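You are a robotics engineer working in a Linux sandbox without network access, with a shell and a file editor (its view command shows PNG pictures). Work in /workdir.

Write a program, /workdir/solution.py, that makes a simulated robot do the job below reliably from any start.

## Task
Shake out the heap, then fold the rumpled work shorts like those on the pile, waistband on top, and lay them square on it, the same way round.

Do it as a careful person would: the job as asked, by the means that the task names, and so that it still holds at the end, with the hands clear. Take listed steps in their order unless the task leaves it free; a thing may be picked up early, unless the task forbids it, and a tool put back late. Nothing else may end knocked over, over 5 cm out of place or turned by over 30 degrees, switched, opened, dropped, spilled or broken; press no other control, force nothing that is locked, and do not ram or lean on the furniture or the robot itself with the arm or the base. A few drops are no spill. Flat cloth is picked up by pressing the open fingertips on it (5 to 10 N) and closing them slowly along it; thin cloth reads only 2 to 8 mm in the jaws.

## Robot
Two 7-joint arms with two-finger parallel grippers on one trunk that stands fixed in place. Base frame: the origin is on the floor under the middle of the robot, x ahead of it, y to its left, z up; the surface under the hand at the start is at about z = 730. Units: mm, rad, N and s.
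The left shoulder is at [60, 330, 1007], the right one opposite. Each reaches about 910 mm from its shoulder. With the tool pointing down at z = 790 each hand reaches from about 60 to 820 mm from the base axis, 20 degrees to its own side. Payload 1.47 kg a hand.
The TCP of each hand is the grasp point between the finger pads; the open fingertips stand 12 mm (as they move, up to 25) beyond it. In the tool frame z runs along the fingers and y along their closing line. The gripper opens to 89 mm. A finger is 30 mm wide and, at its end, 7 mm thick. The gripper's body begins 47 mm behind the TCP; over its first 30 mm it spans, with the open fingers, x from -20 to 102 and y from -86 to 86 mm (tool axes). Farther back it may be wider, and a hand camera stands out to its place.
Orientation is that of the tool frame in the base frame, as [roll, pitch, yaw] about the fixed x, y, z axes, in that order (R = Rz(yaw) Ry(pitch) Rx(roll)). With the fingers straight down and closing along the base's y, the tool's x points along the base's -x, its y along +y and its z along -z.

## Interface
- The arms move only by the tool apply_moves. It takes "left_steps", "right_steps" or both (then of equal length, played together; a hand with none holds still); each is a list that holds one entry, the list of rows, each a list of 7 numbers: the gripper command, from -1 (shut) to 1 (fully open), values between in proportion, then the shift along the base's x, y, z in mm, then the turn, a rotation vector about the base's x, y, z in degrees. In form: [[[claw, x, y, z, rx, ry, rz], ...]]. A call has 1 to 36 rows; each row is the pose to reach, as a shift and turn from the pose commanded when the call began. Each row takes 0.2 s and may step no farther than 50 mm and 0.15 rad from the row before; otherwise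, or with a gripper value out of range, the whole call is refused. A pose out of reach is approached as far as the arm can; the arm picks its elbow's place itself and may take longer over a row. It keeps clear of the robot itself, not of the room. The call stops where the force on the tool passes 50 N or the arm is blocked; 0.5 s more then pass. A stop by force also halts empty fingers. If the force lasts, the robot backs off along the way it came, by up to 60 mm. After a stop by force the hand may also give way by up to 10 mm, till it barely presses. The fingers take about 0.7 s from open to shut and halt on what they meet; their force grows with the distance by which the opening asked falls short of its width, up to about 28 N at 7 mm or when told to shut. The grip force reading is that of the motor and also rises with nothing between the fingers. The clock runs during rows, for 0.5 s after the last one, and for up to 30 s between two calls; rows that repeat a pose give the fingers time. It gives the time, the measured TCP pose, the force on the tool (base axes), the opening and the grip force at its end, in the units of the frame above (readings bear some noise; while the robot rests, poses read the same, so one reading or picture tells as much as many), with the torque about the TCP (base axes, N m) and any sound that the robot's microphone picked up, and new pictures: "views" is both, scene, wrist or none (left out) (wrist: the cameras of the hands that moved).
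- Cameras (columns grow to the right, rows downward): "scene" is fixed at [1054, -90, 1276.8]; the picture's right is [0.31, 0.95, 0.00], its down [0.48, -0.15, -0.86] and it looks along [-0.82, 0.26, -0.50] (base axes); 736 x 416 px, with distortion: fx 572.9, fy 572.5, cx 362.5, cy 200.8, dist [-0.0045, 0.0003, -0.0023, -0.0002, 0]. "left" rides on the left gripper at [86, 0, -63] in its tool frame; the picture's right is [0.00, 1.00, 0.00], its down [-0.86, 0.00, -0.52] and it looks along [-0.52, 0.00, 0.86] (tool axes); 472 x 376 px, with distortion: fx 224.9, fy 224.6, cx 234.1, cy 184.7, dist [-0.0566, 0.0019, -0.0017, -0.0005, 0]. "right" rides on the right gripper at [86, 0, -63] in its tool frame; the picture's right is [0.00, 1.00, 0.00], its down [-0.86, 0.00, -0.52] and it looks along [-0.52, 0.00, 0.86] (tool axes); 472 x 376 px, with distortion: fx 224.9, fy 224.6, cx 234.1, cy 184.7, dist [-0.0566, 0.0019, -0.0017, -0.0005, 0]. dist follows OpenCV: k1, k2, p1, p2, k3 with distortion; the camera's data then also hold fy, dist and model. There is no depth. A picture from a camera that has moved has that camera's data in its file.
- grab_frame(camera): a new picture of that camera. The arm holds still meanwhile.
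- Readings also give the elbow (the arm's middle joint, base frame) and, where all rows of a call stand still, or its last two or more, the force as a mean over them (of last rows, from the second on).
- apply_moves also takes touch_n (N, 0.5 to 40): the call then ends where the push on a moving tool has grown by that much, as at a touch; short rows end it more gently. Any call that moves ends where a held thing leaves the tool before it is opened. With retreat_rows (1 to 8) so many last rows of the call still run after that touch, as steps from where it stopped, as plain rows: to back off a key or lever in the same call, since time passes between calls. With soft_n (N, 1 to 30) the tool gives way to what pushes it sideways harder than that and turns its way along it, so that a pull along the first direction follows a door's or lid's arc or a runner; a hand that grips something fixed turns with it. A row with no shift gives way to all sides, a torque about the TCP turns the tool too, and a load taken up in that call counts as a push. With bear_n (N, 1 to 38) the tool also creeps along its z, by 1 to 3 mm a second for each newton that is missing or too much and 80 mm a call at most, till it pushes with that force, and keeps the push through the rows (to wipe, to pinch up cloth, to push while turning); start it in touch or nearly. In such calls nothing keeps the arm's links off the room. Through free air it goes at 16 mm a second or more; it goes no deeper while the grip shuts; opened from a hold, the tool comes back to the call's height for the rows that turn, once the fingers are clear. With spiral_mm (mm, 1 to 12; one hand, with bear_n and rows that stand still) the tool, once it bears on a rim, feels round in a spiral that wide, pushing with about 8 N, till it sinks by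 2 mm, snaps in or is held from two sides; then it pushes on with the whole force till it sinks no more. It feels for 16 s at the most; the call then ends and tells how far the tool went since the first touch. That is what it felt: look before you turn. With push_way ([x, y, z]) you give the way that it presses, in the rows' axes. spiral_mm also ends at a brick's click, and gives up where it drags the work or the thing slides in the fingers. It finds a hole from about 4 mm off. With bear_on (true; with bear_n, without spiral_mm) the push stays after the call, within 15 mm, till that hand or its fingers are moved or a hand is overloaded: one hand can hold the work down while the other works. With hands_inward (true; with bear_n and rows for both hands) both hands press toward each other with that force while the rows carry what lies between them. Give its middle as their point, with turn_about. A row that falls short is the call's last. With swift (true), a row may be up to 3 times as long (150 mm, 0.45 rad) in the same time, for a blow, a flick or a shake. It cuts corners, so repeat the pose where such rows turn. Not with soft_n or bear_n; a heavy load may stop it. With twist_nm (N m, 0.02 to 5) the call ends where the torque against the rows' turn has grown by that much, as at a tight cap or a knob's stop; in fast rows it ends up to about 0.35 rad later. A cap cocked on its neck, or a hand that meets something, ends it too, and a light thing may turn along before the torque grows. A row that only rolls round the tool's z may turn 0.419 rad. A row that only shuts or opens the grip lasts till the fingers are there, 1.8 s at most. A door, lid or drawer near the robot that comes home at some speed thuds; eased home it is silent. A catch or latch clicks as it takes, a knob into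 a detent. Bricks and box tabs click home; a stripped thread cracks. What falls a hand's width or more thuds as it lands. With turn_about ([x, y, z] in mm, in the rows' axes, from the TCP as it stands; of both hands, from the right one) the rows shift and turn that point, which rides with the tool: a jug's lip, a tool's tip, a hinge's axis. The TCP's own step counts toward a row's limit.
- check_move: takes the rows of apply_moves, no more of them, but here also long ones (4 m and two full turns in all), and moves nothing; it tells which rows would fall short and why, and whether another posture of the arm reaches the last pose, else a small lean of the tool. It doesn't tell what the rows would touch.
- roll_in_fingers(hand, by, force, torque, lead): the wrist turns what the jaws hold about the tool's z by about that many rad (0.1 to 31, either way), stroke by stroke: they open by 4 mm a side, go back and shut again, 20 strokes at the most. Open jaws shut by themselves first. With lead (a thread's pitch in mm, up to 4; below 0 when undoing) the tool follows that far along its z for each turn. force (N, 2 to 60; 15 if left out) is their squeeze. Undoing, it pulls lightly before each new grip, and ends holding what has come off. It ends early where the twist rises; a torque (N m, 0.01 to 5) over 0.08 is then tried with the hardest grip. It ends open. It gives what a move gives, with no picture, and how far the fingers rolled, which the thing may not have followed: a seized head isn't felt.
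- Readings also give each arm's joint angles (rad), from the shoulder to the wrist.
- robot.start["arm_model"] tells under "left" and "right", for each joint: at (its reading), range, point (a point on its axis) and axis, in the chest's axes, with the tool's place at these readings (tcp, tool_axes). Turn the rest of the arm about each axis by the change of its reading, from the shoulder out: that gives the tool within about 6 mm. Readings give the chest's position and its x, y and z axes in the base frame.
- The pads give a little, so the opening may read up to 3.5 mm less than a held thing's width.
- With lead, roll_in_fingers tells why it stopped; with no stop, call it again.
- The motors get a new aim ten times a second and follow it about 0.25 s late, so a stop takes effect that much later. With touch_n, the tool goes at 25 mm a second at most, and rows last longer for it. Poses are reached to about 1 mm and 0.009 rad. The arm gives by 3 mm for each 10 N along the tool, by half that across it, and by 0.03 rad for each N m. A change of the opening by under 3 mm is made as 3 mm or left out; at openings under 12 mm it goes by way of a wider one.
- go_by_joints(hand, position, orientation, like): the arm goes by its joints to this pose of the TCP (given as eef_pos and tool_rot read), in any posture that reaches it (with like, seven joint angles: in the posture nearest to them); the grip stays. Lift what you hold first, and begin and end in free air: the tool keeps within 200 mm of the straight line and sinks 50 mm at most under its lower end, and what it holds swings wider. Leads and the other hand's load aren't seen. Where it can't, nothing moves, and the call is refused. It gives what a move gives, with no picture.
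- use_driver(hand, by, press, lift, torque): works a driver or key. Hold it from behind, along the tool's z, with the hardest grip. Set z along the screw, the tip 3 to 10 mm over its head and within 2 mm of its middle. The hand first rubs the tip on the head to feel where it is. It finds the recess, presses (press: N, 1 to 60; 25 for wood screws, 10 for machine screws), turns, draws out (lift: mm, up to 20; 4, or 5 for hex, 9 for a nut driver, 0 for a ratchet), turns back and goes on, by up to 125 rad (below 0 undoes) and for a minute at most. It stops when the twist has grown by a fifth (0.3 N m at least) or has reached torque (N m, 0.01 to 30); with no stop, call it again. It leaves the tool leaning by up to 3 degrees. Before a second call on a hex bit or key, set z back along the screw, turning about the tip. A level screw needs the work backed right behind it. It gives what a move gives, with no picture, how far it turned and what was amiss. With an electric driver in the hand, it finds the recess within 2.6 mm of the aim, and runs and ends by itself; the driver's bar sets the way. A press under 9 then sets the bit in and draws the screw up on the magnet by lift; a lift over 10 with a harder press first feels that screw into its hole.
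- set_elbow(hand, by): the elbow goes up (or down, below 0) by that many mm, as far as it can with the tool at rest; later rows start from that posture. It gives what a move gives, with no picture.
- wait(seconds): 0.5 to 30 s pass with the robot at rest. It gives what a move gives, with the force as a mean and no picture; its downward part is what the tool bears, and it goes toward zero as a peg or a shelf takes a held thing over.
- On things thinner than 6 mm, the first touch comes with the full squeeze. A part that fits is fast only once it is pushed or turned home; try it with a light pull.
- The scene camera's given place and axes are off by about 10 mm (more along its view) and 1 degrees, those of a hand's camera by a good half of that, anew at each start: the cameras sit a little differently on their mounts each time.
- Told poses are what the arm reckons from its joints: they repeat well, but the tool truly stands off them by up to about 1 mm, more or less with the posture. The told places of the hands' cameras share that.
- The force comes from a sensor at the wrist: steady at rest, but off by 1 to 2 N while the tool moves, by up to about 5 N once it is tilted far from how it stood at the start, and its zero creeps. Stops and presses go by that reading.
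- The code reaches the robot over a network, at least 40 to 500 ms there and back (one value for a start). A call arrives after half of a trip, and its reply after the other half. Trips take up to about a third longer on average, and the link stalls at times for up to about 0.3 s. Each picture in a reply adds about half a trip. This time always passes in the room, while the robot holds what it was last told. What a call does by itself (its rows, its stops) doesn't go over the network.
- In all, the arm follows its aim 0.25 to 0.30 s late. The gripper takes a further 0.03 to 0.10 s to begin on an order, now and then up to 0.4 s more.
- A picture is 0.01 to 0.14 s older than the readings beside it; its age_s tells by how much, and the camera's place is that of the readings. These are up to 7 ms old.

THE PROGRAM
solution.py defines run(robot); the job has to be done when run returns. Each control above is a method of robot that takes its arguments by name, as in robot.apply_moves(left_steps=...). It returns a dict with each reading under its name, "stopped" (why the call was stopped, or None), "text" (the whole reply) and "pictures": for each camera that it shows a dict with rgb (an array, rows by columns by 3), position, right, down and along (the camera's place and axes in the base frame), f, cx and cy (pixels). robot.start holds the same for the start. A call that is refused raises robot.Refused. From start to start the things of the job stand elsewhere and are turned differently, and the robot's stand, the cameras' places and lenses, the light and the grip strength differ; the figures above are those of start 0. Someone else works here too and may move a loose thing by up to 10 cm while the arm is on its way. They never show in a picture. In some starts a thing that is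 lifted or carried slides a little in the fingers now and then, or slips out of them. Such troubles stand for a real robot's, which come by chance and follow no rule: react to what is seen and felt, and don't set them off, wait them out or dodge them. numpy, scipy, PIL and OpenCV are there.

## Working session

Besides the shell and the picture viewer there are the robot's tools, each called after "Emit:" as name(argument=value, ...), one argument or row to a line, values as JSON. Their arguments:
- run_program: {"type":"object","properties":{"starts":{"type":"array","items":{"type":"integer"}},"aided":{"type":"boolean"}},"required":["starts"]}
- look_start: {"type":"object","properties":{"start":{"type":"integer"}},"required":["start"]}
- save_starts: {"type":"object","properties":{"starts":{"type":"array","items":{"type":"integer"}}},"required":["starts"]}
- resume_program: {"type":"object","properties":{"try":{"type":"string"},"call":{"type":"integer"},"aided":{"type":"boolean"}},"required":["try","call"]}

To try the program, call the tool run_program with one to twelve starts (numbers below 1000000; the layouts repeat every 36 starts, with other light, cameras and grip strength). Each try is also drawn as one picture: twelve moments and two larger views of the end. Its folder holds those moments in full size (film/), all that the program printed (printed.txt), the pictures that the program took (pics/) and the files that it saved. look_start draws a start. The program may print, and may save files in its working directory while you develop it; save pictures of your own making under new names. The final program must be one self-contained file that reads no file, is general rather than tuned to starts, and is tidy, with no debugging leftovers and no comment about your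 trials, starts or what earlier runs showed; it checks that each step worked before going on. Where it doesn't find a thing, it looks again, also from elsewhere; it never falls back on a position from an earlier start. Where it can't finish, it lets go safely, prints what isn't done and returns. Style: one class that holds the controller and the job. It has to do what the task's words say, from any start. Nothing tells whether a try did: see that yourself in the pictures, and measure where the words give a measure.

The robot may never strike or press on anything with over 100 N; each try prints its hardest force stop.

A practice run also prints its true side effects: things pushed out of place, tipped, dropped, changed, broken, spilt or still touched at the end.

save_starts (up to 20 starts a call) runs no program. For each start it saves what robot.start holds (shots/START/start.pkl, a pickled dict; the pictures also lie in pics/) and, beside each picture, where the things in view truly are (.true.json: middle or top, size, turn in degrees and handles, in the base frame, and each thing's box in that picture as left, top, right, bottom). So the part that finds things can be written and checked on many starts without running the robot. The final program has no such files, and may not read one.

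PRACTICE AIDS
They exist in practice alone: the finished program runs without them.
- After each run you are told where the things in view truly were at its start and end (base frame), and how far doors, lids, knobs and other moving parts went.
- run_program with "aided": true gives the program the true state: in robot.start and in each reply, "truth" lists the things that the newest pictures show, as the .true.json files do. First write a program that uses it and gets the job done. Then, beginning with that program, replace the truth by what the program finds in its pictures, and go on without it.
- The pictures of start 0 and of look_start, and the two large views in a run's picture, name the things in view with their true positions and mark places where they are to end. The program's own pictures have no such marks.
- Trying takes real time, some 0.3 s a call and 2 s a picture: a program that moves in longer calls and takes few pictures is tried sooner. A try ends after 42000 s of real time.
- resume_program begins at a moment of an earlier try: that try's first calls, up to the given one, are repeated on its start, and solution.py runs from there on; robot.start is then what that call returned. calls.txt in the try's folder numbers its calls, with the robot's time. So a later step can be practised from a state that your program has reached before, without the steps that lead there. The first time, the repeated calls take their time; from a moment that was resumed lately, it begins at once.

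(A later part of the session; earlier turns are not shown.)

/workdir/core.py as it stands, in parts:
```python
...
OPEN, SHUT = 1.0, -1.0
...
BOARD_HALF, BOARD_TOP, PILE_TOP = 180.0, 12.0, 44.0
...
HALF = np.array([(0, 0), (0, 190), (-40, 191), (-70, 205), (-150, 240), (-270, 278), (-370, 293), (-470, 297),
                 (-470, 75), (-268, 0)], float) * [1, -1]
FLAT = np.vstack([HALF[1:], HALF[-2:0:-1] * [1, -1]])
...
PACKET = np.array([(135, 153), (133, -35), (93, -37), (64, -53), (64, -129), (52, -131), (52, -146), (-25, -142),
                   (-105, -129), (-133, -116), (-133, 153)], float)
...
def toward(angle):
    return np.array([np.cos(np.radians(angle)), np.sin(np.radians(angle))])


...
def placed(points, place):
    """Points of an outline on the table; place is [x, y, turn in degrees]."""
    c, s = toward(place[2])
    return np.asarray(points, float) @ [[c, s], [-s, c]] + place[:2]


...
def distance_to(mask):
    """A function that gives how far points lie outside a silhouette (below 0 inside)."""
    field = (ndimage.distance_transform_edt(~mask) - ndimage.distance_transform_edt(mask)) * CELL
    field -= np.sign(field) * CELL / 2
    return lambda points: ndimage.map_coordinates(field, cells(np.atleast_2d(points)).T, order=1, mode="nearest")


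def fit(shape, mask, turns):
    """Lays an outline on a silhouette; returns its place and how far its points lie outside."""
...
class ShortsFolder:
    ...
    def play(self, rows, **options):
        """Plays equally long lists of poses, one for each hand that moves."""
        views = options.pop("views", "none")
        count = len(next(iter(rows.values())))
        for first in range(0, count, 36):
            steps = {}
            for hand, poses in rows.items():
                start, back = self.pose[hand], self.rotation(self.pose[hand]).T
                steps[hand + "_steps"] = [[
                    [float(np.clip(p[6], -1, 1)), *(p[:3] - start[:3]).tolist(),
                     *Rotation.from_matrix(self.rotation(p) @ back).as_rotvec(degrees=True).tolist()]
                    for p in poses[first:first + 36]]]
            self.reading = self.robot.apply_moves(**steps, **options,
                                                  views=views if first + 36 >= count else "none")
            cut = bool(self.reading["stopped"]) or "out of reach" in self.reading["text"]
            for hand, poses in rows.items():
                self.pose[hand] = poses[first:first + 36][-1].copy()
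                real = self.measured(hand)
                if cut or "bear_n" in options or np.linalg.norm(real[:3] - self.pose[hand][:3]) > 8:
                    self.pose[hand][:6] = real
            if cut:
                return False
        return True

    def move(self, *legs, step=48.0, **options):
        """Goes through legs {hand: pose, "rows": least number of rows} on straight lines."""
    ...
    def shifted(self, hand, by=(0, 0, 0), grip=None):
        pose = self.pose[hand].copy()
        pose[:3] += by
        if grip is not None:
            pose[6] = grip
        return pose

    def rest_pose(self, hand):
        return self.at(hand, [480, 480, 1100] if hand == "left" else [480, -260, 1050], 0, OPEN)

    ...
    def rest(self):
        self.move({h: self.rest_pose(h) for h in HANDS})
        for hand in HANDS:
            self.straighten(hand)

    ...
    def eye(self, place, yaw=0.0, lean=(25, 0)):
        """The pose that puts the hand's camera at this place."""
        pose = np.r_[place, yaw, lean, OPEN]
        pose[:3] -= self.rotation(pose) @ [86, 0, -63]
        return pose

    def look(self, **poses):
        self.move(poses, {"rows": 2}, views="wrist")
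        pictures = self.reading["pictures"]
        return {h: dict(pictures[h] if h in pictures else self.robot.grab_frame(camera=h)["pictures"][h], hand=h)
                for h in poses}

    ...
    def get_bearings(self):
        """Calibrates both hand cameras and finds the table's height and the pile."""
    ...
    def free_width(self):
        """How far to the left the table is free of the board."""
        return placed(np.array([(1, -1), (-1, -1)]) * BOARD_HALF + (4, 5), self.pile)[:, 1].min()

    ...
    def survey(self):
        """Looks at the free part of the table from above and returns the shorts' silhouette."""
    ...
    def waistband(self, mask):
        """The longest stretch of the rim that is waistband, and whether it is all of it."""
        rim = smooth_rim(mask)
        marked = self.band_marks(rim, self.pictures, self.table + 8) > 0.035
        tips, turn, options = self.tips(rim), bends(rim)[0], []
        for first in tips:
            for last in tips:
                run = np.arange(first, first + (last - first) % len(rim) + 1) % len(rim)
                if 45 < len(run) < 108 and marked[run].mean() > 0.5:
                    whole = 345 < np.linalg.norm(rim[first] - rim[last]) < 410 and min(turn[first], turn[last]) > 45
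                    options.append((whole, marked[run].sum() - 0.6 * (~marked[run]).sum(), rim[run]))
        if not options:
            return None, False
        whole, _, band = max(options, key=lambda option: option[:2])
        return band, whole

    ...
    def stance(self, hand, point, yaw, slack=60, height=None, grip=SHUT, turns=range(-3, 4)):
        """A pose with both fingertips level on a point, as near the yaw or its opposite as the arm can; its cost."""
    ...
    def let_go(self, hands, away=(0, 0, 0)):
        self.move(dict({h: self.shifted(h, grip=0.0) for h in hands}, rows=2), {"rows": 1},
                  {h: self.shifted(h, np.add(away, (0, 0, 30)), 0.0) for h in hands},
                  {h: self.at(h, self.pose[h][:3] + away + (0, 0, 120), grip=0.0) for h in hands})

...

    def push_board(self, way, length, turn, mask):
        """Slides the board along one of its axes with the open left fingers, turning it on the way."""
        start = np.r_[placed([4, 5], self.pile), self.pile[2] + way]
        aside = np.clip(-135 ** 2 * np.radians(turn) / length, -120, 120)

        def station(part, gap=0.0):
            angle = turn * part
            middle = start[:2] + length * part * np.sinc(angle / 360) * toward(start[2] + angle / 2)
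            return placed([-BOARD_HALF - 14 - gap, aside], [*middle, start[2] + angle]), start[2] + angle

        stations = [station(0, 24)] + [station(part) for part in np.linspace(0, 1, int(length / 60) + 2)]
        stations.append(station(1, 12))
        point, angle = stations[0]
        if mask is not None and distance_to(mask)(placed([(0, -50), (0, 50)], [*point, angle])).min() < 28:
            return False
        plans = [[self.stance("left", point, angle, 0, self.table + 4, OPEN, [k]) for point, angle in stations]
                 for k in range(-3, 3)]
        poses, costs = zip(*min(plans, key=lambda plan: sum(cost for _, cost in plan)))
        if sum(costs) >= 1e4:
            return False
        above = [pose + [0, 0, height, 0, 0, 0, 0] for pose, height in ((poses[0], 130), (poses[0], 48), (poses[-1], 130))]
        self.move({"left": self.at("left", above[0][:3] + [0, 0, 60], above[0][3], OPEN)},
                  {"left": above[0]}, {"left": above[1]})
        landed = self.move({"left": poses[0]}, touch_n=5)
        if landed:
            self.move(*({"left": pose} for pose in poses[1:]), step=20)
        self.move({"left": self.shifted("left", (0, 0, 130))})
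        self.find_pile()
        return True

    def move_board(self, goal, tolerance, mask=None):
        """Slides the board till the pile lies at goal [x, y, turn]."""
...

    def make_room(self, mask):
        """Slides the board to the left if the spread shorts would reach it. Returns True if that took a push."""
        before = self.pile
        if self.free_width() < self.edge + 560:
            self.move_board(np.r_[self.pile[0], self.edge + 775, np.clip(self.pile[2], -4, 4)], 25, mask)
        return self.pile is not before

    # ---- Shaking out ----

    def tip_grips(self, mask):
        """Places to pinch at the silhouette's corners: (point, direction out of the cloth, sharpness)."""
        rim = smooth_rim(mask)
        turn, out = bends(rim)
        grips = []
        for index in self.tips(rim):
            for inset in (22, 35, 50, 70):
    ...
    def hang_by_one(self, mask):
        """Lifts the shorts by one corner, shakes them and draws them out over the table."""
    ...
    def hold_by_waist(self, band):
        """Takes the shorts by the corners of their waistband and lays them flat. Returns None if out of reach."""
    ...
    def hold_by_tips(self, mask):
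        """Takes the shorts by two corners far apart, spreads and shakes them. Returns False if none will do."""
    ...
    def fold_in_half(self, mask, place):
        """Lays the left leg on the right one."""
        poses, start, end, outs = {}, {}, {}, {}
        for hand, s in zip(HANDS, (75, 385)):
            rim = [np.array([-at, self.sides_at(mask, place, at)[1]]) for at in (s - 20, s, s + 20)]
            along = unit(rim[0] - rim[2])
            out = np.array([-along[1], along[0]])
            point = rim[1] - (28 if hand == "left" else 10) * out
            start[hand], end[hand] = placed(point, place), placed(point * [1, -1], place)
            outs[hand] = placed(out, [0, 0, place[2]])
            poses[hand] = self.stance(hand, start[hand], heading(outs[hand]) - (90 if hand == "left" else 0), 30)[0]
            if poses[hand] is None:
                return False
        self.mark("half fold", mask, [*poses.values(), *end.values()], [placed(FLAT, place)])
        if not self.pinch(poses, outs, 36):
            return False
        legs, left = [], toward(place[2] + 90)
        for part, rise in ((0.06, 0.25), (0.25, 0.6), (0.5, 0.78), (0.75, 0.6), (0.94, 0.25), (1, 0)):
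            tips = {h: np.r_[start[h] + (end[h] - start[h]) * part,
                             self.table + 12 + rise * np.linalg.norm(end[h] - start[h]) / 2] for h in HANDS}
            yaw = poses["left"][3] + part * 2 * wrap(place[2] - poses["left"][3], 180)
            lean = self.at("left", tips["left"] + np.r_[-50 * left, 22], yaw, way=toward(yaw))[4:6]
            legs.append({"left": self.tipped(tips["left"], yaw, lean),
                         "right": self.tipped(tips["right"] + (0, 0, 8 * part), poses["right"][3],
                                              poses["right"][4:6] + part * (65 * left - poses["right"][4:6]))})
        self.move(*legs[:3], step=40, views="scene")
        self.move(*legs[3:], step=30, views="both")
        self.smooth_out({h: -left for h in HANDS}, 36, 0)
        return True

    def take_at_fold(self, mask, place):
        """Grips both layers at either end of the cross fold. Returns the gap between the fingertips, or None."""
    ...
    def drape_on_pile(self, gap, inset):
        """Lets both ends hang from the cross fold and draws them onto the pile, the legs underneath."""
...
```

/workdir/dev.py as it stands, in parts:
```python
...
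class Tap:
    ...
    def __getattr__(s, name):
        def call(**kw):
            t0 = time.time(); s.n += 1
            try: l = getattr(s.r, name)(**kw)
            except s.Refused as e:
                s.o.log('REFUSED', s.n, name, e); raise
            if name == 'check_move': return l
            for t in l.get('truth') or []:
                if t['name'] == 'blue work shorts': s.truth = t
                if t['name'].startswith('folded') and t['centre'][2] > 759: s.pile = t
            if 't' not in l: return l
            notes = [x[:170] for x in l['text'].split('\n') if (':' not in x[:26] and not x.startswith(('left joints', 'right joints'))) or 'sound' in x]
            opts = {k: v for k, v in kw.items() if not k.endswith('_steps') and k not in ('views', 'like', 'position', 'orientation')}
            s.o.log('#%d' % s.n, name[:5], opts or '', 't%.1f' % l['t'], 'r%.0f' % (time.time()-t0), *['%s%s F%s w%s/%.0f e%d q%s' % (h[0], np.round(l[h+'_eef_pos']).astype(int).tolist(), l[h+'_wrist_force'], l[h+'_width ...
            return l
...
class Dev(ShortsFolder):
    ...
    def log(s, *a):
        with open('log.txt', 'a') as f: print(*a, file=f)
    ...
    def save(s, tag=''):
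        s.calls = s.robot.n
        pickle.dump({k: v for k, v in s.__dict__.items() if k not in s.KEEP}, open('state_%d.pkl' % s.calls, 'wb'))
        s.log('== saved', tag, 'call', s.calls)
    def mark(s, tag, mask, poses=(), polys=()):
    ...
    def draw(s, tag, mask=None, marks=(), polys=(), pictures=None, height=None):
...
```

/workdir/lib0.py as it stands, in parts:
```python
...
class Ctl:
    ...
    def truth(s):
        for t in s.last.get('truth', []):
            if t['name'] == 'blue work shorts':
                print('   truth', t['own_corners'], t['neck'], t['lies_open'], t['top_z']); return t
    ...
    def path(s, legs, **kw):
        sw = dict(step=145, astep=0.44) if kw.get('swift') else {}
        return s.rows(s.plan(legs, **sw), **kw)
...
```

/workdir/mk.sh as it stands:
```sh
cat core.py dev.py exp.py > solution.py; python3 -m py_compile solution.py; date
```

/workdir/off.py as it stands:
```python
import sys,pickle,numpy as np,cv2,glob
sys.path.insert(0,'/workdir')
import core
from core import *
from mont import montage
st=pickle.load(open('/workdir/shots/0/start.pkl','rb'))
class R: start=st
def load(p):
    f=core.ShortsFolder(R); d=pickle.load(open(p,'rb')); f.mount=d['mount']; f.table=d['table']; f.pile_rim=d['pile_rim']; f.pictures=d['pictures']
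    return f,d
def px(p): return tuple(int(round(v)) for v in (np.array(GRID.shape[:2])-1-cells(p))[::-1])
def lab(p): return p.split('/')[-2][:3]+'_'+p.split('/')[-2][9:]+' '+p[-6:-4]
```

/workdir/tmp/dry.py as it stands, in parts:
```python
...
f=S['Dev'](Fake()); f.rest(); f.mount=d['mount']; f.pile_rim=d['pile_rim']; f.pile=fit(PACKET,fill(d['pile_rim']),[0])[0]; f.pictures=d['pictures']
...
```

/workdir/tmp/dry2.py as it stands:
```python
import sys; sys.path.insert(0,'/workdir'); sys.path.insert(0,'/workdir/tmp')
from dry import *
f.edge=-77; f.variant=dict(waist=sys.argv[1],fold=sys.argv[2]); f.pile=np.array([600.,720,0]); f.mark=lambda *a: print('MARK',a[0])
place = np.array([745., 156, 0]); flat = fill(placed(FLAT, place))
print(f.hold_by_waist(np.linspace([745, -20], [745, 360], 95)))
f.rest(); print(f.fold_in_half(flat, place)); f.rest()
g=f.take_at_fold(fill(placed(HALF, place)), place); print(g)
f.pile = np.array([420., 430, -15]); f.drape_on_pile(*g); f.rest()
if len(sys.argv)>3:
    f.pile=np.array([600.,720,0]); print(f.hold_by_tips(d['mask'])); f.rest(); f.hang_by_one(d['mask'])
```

```bash
cd /workdir && python3 - <<'E'
s=open('core.py').read()
a=s.index("    def push_board("); b=s.index("        above = [pose + [0, 0, height")
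s=s[:a]+'''    def plan_push(self, way, length, turn, aside, mask):
        """Poses of the left hand for a push at aside mm from an edge's middle, or None if it can't be made."""
        start = np.r_[placed([4, 5], self.pile), self.pile[2] + way]

        def station(part, gap=0.0):
            angle = turn * part
            middle = start[:2] + length * part * np.sinc(angle / 360) * toward(start[2] + angle / 2)
            return placed([-BOARD_HALF - 14 - gap, aside], [*middle, start[2] + angle]), start[2] + angle

        stations = [station(0, 24)] + [station(part) for part in np.linspace(0, 1, int(length / 60) + 2)]
        stations.append(station(1, 12))
        point, angle = stations[0]
        if mask is not None and distance_to(mask)(placed([(0, -50), (0, 50)], [*point, angle])).min() < 28:
            return None
        plans = [[self.stance("left", point, angle, 0, self.table + 4, OPEN, [k]) for point, angle in stations]
                 for k in range(-3, 3)]
        poses, costs = zip(*min(plans, key=lambda plan: sum(cost for _, cost in plan)))
        return poses if sum(costs) < 1e4 else None

    def push_board(self, way, length, turn, mask):
        """Slides the board along one of its axes with the open left fingers, turning it on the way."""
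        lever = -135 ** 2 * np.radians(1) / length        # mm off the middle for each degree of turn
        for aside in sorted(np.arange(-130, 131, 20.0), key=lambda aside: abs(aside - lever * turn)):
            forced = (aside - np.clip(aside - lever * turn, -30, 30)) / lever
            part = min(1, 14 / max(abs(forced - turn), 1))
            poses = self.plan_push(way, length * part, forced * part, aside, mask)
            if poses:
                break
        else:
            return False
'''+s[b:]
s=s.replace('''            if cut:
                return False
        return True
''','''            if "right" in rows and abs(self.reading["right_joint angles"][2]) > 1.2:
                self.reading = dict(self.robot.set_elbow(hand="right", by=300), pictures=self.reading.get("pictures"))
            if cut:
                return False
        return True
''')
s=s.replace('''        self.move(*legs[:3], step=40, views="scene")
        self.move(*legs[3:], step=30, views="both")
''','''        self.move(*legs[:2], step=40)
        self.move(*legs[2:4], step=40, views="scene")
        self.move(*legs[4:], step=30, views="both")
''')
s=s.replace("marked[run].mean() > 0.5","marked[run].mean() > 0.4").replace("whole = 345 <","whole = 335 <")
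open('core.py','w').write(s)
d=open('dev.py').read()
d=d.replace("s.o.log('#%d' % s.n,","notes = [x for x in notes if not x.startswith('hardest')]\n            s.o.log('#%d' % s.n,")
d=d.replace("s.log('== saved', tag, 'call', s.calls)","s.log('== saved', tag, 'call', s.calls, s.robot.truth and s.robot.truth['centre'], s.robot.pile and s.robot.pile['centre'], s.pile.round())")
open('dev.py','w').write(d)
E
cat > exp.py <<'E'

def final(s, tag):
    pile = s.pile.copy()
    s.pictures = [s.look(left=s.eye([*(pile[:2]+shift), s.table+z], 0, lean))['left'] for shift, lean, z in (((0, 0), (22, 0), 420), ((110, -60), (8, 10), 400))]
    s.draw(tag, None, [], [placed(PACKET, pile)], height=s.table+52)
    s.move({'left': s.rest_pose('left'), 'right': s.rest_pose('right')}, views='scene')

def run(robot):
    s = Dev(robot)
    n = int(os.getcwd().split('start')[-1])
    s.variant = dict(waist='D' if n % 2 else 'A', fold='across' if n % 4 < 2 else 'along')
    s.get_bearings(); m = s.survey(); home = s.pile.copy(); s.log('==', s.variant, s.table, s.edge, home.round()); s.save()
    row = lays = 0
    for k in range(9):
        if s.make_room(m): m = s.survey()
        band, whole = s.waistband(m)
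        laid = s.hold_by_waist(band) if whole and row < 2 else None
        row = 0 if laid is None else row+1
        if laid is None and not s.hold_by_tips(m): s.hang_by_one(m)
        m = s.survey(); s.save()
        if laid:
            lays += 1
            place, misfit = fit(FLAT, m, [0]); q = np.percentile(abs(misfit), [50, 80, 90, 100])
            s.log('== flat fit', place.round(1), q.round(1), s.robot.truth)
            if q[1] < 12+6*lays: break
    else:
        s.draw('end', m); print('not unfolded'); return
    if s.fold_in_half(m, place):
        m = s.survey(); s.save('half')
        place, misfit = fit(HALF, m, [0]); s.log('== half fit', place.round(1), np.percentile(abs(misfit), [50, 80, 90, 100]).round(1), s.robot.truth)
        s.draw('half', m, [], [placed(HALF, place)]); pics = s.pictures
        ok = s.move_board(np.array([420., 425, -3]), 18, m); s.rest(); s.pictures = pics; s.save('board %s' % ok)
        if ok:
            grip = s.take_at_fold(m, place)
            if grip:
                s.log('== held', s.drape_on_pile(*grip)); final(s, 'final'); s.save('draped')
            else:
                s.let_go(['left']); s.move({'right': s.shifted('right', grip=OPEN), 'rows': 3}); s.move({'right': s.shifted('right', (0, -80, 0))}, {'right': s.shifted('right', (0, -80, 200))})
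        s.log('== home', s.move_board(home, 12)); s.rest()
    print('rounds', k+1, 'real', round(time.time()-s.robot.t0))
E
sh mk.sh; cat > tmp/dry3.py <<'E'
import sys; sys.path.insert(0,'/workdir'); sys.path.insert(0,'/workdir/tmp')
from dry import *
import time
f.play=lambda rows,**o: True
f.move=lambda *a,**k: True
pp=f.plan_push
def plan(way,length,turn,aside,mask):
    r=pp(way,length,turn,aside,mask)
    if r:
        c=placed([4,5],f.pile)+length*np.sinc(turn/360)*toward(f.pile[2]+way+turn/2); t=f.pile[2]+turn
        f.nxt=np.r_[c-placed([4,5],[0,0,t]),t]; print('  push',way,round(length),round(turn),aside,'->',f.nxt.round(),r[0].round())
    return r
f.plan_push=plan
def fp(): f.pile=f.nxt
f.find_pile=fp; f.edge=-77
for home in ([600,705,-22],[600,705,22],[600,525,-22],[466,525,22],[466,705,22]):
    f.pile=np.array(home,float); t0=time.time(); print(home); f.make_room(None); print(f.move_board(np.array([420.,425,-3]),18), f.move_board(np.array(home,float),12),round(time.time()-t0,1))
E
python3 tmp/dry3.py; python3 tmp/dry2.py A across 1 | tail -1
```

```text
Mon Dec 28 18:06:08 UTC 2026
[600, 705, -22]
  push -90 49 18 -110.0 -> [590. 656.  -4.] [583. 945. 751.  68.  13.  32.   1.]
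  push 90 42 0 -10.0 -> [593. 698.  -4.] [589. 443. 746.  86.   0.   0.   1.]
  push -90 284 1 -10.0 -> [575. 415.  -3.] [602. 914. 751.  86.   2.  35.   1.]
  push 180 155 0 -10.0 -> [420. 424.  -3.] [796. 418. 748.  -3.  10.  -1.   1.]
  push 0 115 -5 10.0 -> [534. 413.  -8.] [211. 450. 749.  -3. -20.   1.   1.]
  push 90 299 -14 10.0 -> [610. 702. -22.] [498. 203. 746.  82.   0.   0.   1.]
True True 0.1
[600, 705, 22]
  push -90 49 -6 10.0 -> [615. 659.  16.] [532. 911. 751. 112. -13.  32.   1.]
  push 90 41 -12 90.0 -> [607. 700.   4.] [591. 431. 746. 106.  -0.   0.   1.]
  push -90 273 -4 -10.0 -> [616. 427.  -0.] [586. 915. 751.  94.  -2.  35.   1.]
  push 180 196 -3 10.0 -> [420. 433.  -3.] [834. 422. 749.  -0.  20.  -0.   1.]
  push 0 223 12 -10.0 -> [643. 444.   9.] [210. 438. 749.  -3. -20.   1.   1.]
  push 0 29 1 -10.0 -> [671. 449.  10.] [433. 405. 746.   9.   0.   0.   1.]
  push 90 266 12 -10.0 -> [598. 703.  22.] [724. 242. 746. -80.   0.  -0.   1.]
True True 0.3
[600, 525, -22]
  push 180 39 3 -30.0 -> [564. 538. -19.] [814. 476. 750. -22.  23.  -9.   1.]
  push 90 164 15 -30.0 -> [597. 697.  -4.] [528. 325. 746.  71.   0.   0.   1.]
  push -90 282 1 -10.0 -> [579. 415.  -3.] [606. 913. 751.  86.   2.  35.   1.]
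  push 180 159 0 -10.0 -> [420. 424.  -3.] [799. 417. 748.  -3.  10.  -1.   1.]
  push 0 154 -10 30.0 -> [571. 403. -13.] [212. 470. 749.  -3. -20.   1.   1.]
  push 90 125 -9 30.0 -> [608. 523. -22.] [498. 202. 746.  77.   0.   0.   1.]
True True 0.1
[466, 525, 22]
  push 0 39 -3 30.0 -> [502. 539.  19.] [257. 478. 749.  22. -14.  -6.   1.]
  push 90 163 -15 30.0 -> [469. 699.   4.] [546. 328. 746. 109.  -0.   0.   1.]
  push -90 274 -6 10.0 -> [473. 426.  -2.] [467. 922. 747.  94.  -0.   5.   1.]
  push 180 53 -1 10.0 -> [420. 428.  -3.] [695. 414. 746.  -2.   0.  -0.   1.]
  push 0 61 10 -50.0 -> [482. 430.   7.] [208. 394. 749.  -3. -20.   1.   1.]
  push 90 96 15 -50.0 -> [459. 522.  22.] [563. 226. 746. -83.   0.  -0.   1.]
True True 0.1
[466, 705, 22]
  push -90 49 -18 110.0 -> [475. 659.   4.] [490. 949. 750. 112. -11.  28.   1.]
  push 90 40 0 -10.0 -> [472. 698.   4.] [504. 447. 746.  94.  -0.   0.   1.]
  push -90 273 -6 10.0 -> [477. 426.  -2.] [471. 921. 747.  94.  -0.   5.   1.]
  push 180 57 -1 10.0 -> [420. 428.  -3.] [699. 414. 746.  -2.   0.  -0.   1.]
  push 0 91 6 -30.0 -> [512. 428.   3.] [209. 414. 749.  -3. -20.   1.   1.]
  push 0 16 1 -10.0 -> [528. 430.   4.] [301. 411. 749.   3. -15.  -1.   1.]
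  push 90 282 18 -10.0 -> [465. 702.  22.] [559. 218. 746. -86.   0.  -0.   1.]
True True 0.1
6 {'left': [310, 40, 900, 0, 0, 0, 0]} clear 219 span 337
```

```bash
cd /workdir && python3 - <<'E'
s=open('core.py').read()
a=s.index("    def make_room("); b=s.index("    # ---- Shaking out ----")
s=s[:a]+'''    def make_room(self, mask):
        """Slides the board to the left if the spread shorts would reach it. Returns True if it pushed."""
        if self.free_width() > self.edge + 545:
            return False
        length = max(self.edge + 765 - self.pile[1], 30)
        return self.push_board(90, length, np.clip(-self.pile[2], -0.3 * length, 0.3 * length), mask)

'''+s[b:]
open('core.py','w').write(s)
E
sh mk.sh; python3 tmp/dry3.py | cut -c1-60 | head -24
```

```text
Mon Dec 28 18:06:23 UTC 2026
[600, 705, -22]
  push -90 172 22 -70.0 -> [568. 535.  -0.] [620. 930. 751. 
  push -90 115 -1 10.0 -> [566. 421.  -2.] [584. 758. 746.  
  push 180 146 -1 10.0 -> [420. 427.  -3.] [786. 410. 748.  
  push 0 116 -5 10.0 -> [535. 416.  -8.] [211. 453. 749.  -3
  push 90 296 -14 10.0 -> [610. 702. -22.] [498. 206. 746.  
True True 0.3
[600, 705, 22]
  push -90 246 -13 10.0 -> [664. 469.   9.] [532. 911. 751. 
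  push -90 31 -1 10.0 -> [668. 438.   8.] [644. 691. 746.  9
  push 180 249 -10 10.0 -> [419. 429.  -3.] [882. 461. 751. 
  push 0 224 12 -10.0 -> [644. 440.   9.] [209. 434. 749.  -
  push 0 29 1 -10.0 -> [672. 445.  10.] [433. 401. 746.   9.
  push 90 270 12 -10.0 -> [598. 703.  22.] [724. 238. 746. -
True True 0.1
[600, 525, -22]
  push 90 163 22 -50.0 -> [632. 682.   0.] [570. 307. 746.  
  push -90 263 0 -30.0 -> [632. 420.   0.] [606. 898. 751.  
  push 180 213 -3 10.0 -> [420. 425.  -3.] [849. 415. 750.  
  push 0 154 -10 30.0 -> [572. 405. -13.] [212. 471. 749.  -
  push 90 123 -9 30.0 -> [608. 523. -22.] [498. 203. 746.  7
True True 0.2
[466, 525, 22]
  push 90 163 -22 50.0 -> [433. 685.   0.] [503. 310. 746. 1
```

Emit:
run_program(
  starts=[0,1,2,3,4,5,6,8,9,12,31,35],
  aided=true,
)

```text
start 0: the program ran to its end; ended at 429 s after 184 calls; force stops 0; side effects: pile board was pushed out of place; picture: runs/017_start0/film.png
truly, at the start (base frame, mm): blue work shorts middle [545.0, 196.0, 763.0], its own corners (two of the hem, then the upper outer ends) [[596.0, 187.0, 731.0], [591.0, 305.0, 731.0], [482.0, 318.0, 733.0], [456.0, 169.0, 733.0]], the middle of its top edge [528.0, 273.0, 731.0], 18% lying open
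truly, at the end (base frame, mm): blue work shorts middle [394.0, 442.0, 788.0], its own corners (two of the hem, then the upper outer ends) [[401.0, 304.0, 776.0], [449.0, 370.0, 776.0], [545.0, 354.0, 772.0], [536.0, 399.0, 815.0]], the middle of its top edge [564.0, 552.0, 777.0], 30% lying open; folded blue work shorts middle [422.0, 433.0, 766.0], turned -91.0 degrees; folded blue work shorts middle [413.0, 434.0, 750.0], turned -94.0 degrees; clothes board middle [426.0, 438.0, 736.0], turned -93.0 degrees
rounds 4 real 3044

start 1: the program ran to its end; ended at 483 s after 176 calls; force stops 0; side effects: pile board was pushed out of place; picture: runs/017_start1/film.png
truly, at the start (base frame, mm): blue work shorts middle [544.0, 224.0, 763.0], its own corners (two of the hem, then the upper outer ends) [[494.0, 234.0, 731.0], [499.0, 115.0, 731.0], [607.0, 102.0, 733.0], [634.0, 252.0, 733.0]], the middle of its top edge [562.0, 147.0, 731.0], 18% lying open
truly, at the end (base frame, mm): blue work shorts middle [433.0, 491.0, 789.0], its own corners (two of the hem, then the upper outer ends) [[530.0, 474.0, 775.0], [470.0, 385.0, 776.0], [528.0, 379.0, 791.0], [592.0, 564.0, 759.0]], the middle of its top edge [551.0, 537.0, 825.0], 30% lying open; folded blue work shorts middle [424.0, 427.0, 766.0], turned -91.0 degrees; folded blue work shorts middle [415.0, 428.0, 750.0], turned -94.0 degrees; clothes board middle [428.0, 433.0, 736.0], turned -93.0 degrees
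rounds 3 real 3021

start 2: the program ran to its end; ended at 449 s after 159 calls; force stops 0; side effects: pile board was pushed out of place; picture: runs/017_start2/film.png
truly, at the start (base frame, mm): blue work shorts middle [533.0, 217.0, 763.0], its own corners (two of the hem, then the upper outer ends) [[511.0, 264.0, 731.0], [502.0, 151.0, 731.0], [501.0, 158.0, 761.0], [476.0, 222.0, 732.0]], the middle of its top edge [554.0, 130.0, 782.0], 20% lying open
truly, at the end (base frame, mm): blue work shorts middle [433.0, 160.0, 738.0], its own corners (two of the hem, then the upper outer ends) [[500.0, -88.0, 727.0], [280.0, 492.0, 749.0], [660.0, 232.0, 734.0], [446.0, -43.0, 731.0]], the middle of its top edge [575.0, 58.0, 732.0], 56% lying open
not unfolded

start 3: the program ran to its end; ended at 451 s after 156 calls; force stops 0; side effects: pile board was pushed out of place; picture: runs/017_start3/film.png
truly, at the start (base frame, mm): blue work shorts middle [533.0, 217.0, 763.0], its own corners (two of the hem, then the upper outer ends) [[511.0, 264.0, 731.0], [502.0, 151.0, 731.0], [501.0, 158.0, 761.0], [476.0, 222.0, 732.0]], the middle of its top edge [554.0, 130.0, 782.0], 20% lying open; folded blue work shorts middle [515.0, 604.0, 766.0], turned -109.0 degrees; folded blue work shorts middle [519.0, 617.0, 750.0], turned -112.0 degrees; clothes board middle [521.0, 607.0, 736.0], turned -110.0 degrees
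truly, at the end (base frame, mm): blue work shorts middle [425.0, 166.0, 739.0], its own corners (two of the hem, then the upper outer ends) [[511.0, -68.0, 732.0], [296.0, 507.0, 732.0], [636.0, 249.0, 747.0], [444.0, -72.0, 757.0]], the middle of its top edge [552.0, 73.0, 741.0], 54% lying open
not unfolded

start 4: the program ran to its end; ended at 491 s after 170 calls; force stops 0; side effects: pile board was pushed out of place; picture: runs/017_start4/film.png
truly, at the start (base frame, mm): blue work shorts middle [544.0, 224.0, 763.0], its own corners (two of the hem, then the upper outer ends) [[494.0, 234.0, 731.0], [499.0, 115.0, 731.0], [607.0, 102.0, 733.0], [634.0, 252.0, 733.0]], the middle of its top edge [562.0, 147.0, 731.0], 18% lying open
truly, at the end (base frame, mm): blue work shorts middle [393.0, 447.0, 786.0], its own corners (two of the hem, then the upper outer ends) [[447.0, 323.0, 783.0], [391.0, 321.0, 779.0], [529.0, 405.0, 827.0], [547.0, 391.0, 784.0]], the middle of its top edge [569.0, 560.0, 785.0], 31% lying open; folded blue work shorts middle [422.0, 430.0, 766.0], turned -91.0 degrees; folded blue work shorts middle [413.0, 431.0, 750.0], turned -94.0 degrees; clothes board middle [426.0, 435.0, 736.0], turned -93.0 degrees
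rounds 3 real 2908

start 5: the program crashed; ended at 433 s after 170 calls; force stops 0; side effects: work shorts on the floor; pile board was pushed out of place; picture: runs/017_start5/film.png
truly, at the start (base frame, mm): blue work shorts middle [545.0, 196.0, 763.0], its own corners (two of the hem, then the upper outer ends) [[596.0, 187.0, 731.0], [591.0, 305.0, 731.0], [482.0, 318.0, 733.0], [456.0, 169.0, 733.0]], the middle of its top edge [528.0, 274.0, 731.0], 18% lying open; folded blue work shorts middle [486.0, 564.0, 766.0], turned -83.0 degrees
truly, at the end (base frame, mm): blue work shorts middle [608.0, -152.0, 25.0], its own corners (two of the hem, then the upper outer ends) [[749.0, -44.0, 10.0], [692.0, -62.0, 5.0], [655.0, -247.0, 1.0], [475.0, -209.0, 33.0]], the middle of its top edge [522.0, -263.0, 18.0], 24% lying open
Traceback (most recent call last):
  File "solution.py", line 961, in run
    m = s.survey(); s.save('half')
  File "solution.py", line 445, in survey
    raise Unfinished("the shorts are not to be seen on the table")
<run_path>.Unfinished: the shorts are not to be seen on the table

start 6: the program crashed; ended at 276 s after 94 calls; force stops 0; side effects: work shorts on the floor; pile board was pushed out of place; picture: runs/017_start6/film.png
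truly, at the start (base frame, mm): blue work shorts middle [545.0, 224.0, 763.0], its own corners (two of the hem, then the upper outer ends) [[494.0, 233.0, 731.0], [499.0, 115.0, 731.0], [608.0, 102.0, 733.0], [634.0, 251.0, 733.0]], the middle of its top edge [562.0, 147.0, 731.0], 18% lying open; folded blue work shorts middle [571.0, 609.0, 766.0], turned -70.0 degrees; folded blue work shorts middle [558.0, 619.0, 750.0], turned -73.0 degrees; clothes board middle [573.0, 616.0, 736.0], turned -72.0 degrees
truly, at the end (base frame, mm): blue work shorts middle [682.0, -162.0, 22.0], its own corners (two of the hem, then the upper outer ends) [[828.0, -249.0, 1.0], [829.0, -65.0, 14.0], [701.0, -263.0, 2.0], [631.0, -280.0, 13.0]], the middle of its top edge [538.0, -257.0, 8.0], 25% lying open
Traceback (most recent call last):
  File "solution.py", line 961, in run
    m = s.survey(); s.save('half')
  File "solution.py", line 445, in survey
    raise Unfinished("the shorts are not to be seen on the table")
<run_path>.Unfinished: the shorts are not to be seen on the table

start 8: the program ran to its end; ended at 211 s after 80 calls; force stops 0; side effects: none; picture: runs/017_start8/film.png
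truly, at the start (base frame, mm): blue work shorts middle [545.0, 196.0, 763.0], its own corners (two of the hem, then the upper outer ends) [[596.0, 187.0, 731.0], [591.0, 305.0, 731.0], [482.0, 318.0, 733.0], [456.0, 169.0, 733.0]], the middle of its top edge [528.0, 274.0, 731.0], 18% lying open; folded blue work shorts middle [508.0, 689.0, 766.0], turned -97.0 degrees; clothes board middle [512.0, 694.0, 736.0], turned -98.0 degrees; folded blue work shorts middle [501.0, 697.0, 750.0], turned -99.0 degrees
truly, at the end (base frame, mm): blue work shorts middle [531.0, 163.0, 733.0], its own corners (two of the hem, then the upper outer ends) [[309.0, -90.0, 689.0], [308.0, 470.0, 746.0], [757.0, 356.0, 740.0], [764.0, -17.0, 742.0]], the middle of its top edge [767.0, 164.0, 732.0], 92% lying open; folded blue work shorts middle [508.0, 689.0, 766.0], turned -97.0 degrees; clothes board middle [512.0, 694.0, 736.0], turned -98.0 degrees; folded blue work shorts middle [501.0, 697.0, 750.0], turned -99.0 degrees
rounds 4 real 1799

start 9: the program crashed; ended at 288 s after 118 calls; force stops 0; side effects: work shorts on the floor; picture: runs/017_start9/film.png
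truly, at the start (base frame, mm): blue work shorts middle [534.0, 217.0, 763.0], its own corners (two of the hem, then the upper outer ends) [[511.0, 264.0, 731.0], [502.0, 151.0, 731.0], [501.0, 157.0, 761.0], [477.0, 222.0, 732.0]], the middle of its top edge [554.0, 129.0, 782.0], 20% lying open
truly, at the end (base frame, mm): blue work shorts middle [599.0, -155.0, 27.0], its own corners (two of the hem, then the upper outer ends) [[747.0, -56.0, 8.0], [747.0, -148.0, 1.0], [680.0, -238.0, 9.0], [546.0, -244.0, 8.0]], the middle of its top edge [542.0, -258.0, 1.0], 22% lying open
Traceback (most recent call last):
  File "solution.py", line 961, in run
    m = s.survey(); s.save('half')
  File "solution.py", line 445, in survey
    raise Unfinished("the shorts are not to be seen on the table")
<run_path>.Unfinished: the shorts are not to be seen on the table

start 12: the program crashed; ended at 412 s after 141 calls; force stops 0; side effects: work shorts on the floor; picture: runs/017_start12/film.png
truly, at the start (base frame, mm): blue work shorts middle [545.0, 224.0, 763.0], its own corners (two of the hem, then the upper outer ends) [[494.0, 233.0, 731.0], [499.0, 115.0, 731.0], [608.0, 102.0, 733.0], [634.0, 251.0, 733.0]], the middle of its top edge [562.0, 147.0, 731.0], 18% lying open; folded blue work shorts middle [474.0, 646.0, 766.0], turned -93.0 degrees; clothes board middle [478.0, 651.0, 736.0], turned -94.0 degrees; folded blue work shorts middle [465.0, 649.0, 750.0], turned -96.0 degrees
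truly, at the end (base frame, mm): blue work shorts middle [581.0, -160.0, 25.0], its own corners (two of the hem, then the upper outer ends) [[602.0, -107.0, 78.0], [754.0, -82.0, 12.0], [615.0, -272.0, 11.0], [401.0, -232.0, 12.0]], the middle of its top edge [472.0, -288.0, 2.0], 24% lying open
Traceback (most recent call last):
  File "solution.py", line 961, in run
    m = s.survey(); s.save('half')
  File "solution.py", line 445, in survey
    raise Unfinished("the shorts are not to be seen on the table")
<run_path>.Unfinished: the shorts are not to be seen on the table

start 31: the program crashed; ended at 408 s after 145 calls; force stops 0; side effects: work shorts on the floor; pile board was pushed out of place; picture: runs/017_start31/film.png
truly, at the start (base frame, mm): blue work shorts middle [545.0, 196.0, 763.0], its own corners (two of the hem, then the upper outer ends) [[596.0, 187.0, 731.0], [591.0, 305.0, 731.0], [482.0, 318.0, 733.0], [456.0, 169.0, 733.0]], the middle of its top edge [528.0, 274.0, 731.0], 18% lying open; folded blue work shorts middle [563.0, 525.0, 766.0], turned -86.0 degrees; folded blue work shorts middle [556.0, 526.0, 750.0], turned -88.0 degrees; clothes board middle [566.0, 531.0, 736.0], turned -87.0 degrees
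truly, at the end (base frame, mm): blue work shorts middle [682.0, -162.0, 23.0], its own corners (two of the hem, then the upper outer ends) [[907.0, -162.0, 5.0], [797.0, -44.0, 3.0], [639.0, -258.0, 7.0], [611.0, -255.0, 19.0]], the middle of its top edge [473.0, -207.0, 8.0], 27% lying open
Traceback (most recent call last):
  File "solution.py", line 961, in run
    m = s.survey(); s.save('half')
  File "solution.py", line 445, in survey
    raise Unfinished("the shorts are not to be seen on the table")
<run_path>.Unfinished: the shorts are not to be seen on the table

start 35: the program ran to its end; ended at 442 s after 178 calls; force stops 0; side effects: pile board was pushed out of place; picture: runs/017_start35/film.png
truly, at the start (base frame, mm): blue work shorts middle [545.0, 224.0, 763.0], its own corners (two of the hem, then the upper outer ends) [[494.0, 233.0, 731.0], [499.0, 115.0, 731.0], [608.0, 102.0, 733.0], [634.0, 251.0, 733.0]], the middle of its top edge [562.0, 147.0, 731.0], 18% lying open; folded blue work shorts middle [476.0, 555.0, 766.0], turned -78.0 degrees
truly, at the end (base frame, mm): blue work shorts middle [402.0, 445.0, 790.0], its own corners (two of the hem, then the upper outer ends) [[482.0, 417.0, 776.0], [446.0, 343.0, 784.0], [527.0, 371.0, 803.0], [528.0, 348.0, 781.0]], the middle of its top edge [585.0, 503.0, 783.0], 25% lying open; folded blue work shorts middle [422.0, 429.0, 766.0], turned -91.0 degrees; folded blue work shorts middle [414.0, 430.0, 750.0], turned -94.0 degrees; clothes board middle [427.0, 434.0, 736.0], turned -93.0 degrees
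rounds 3 real 2863
```

```bash
cd /workdir && ls && wc -l core.py dev.py exp.py
```

```text
__pycache__
body.py
calib.py
core.py
dev.py
exp.py
fake.py
geo.py
kin.py
lib0.py
mk.sh
mont.py
off.py
pics
runs
shots
solution.py
start0
tmp
tops.py
  871 core.py
   61 dev.py
   40 exp.py
  972 total
```

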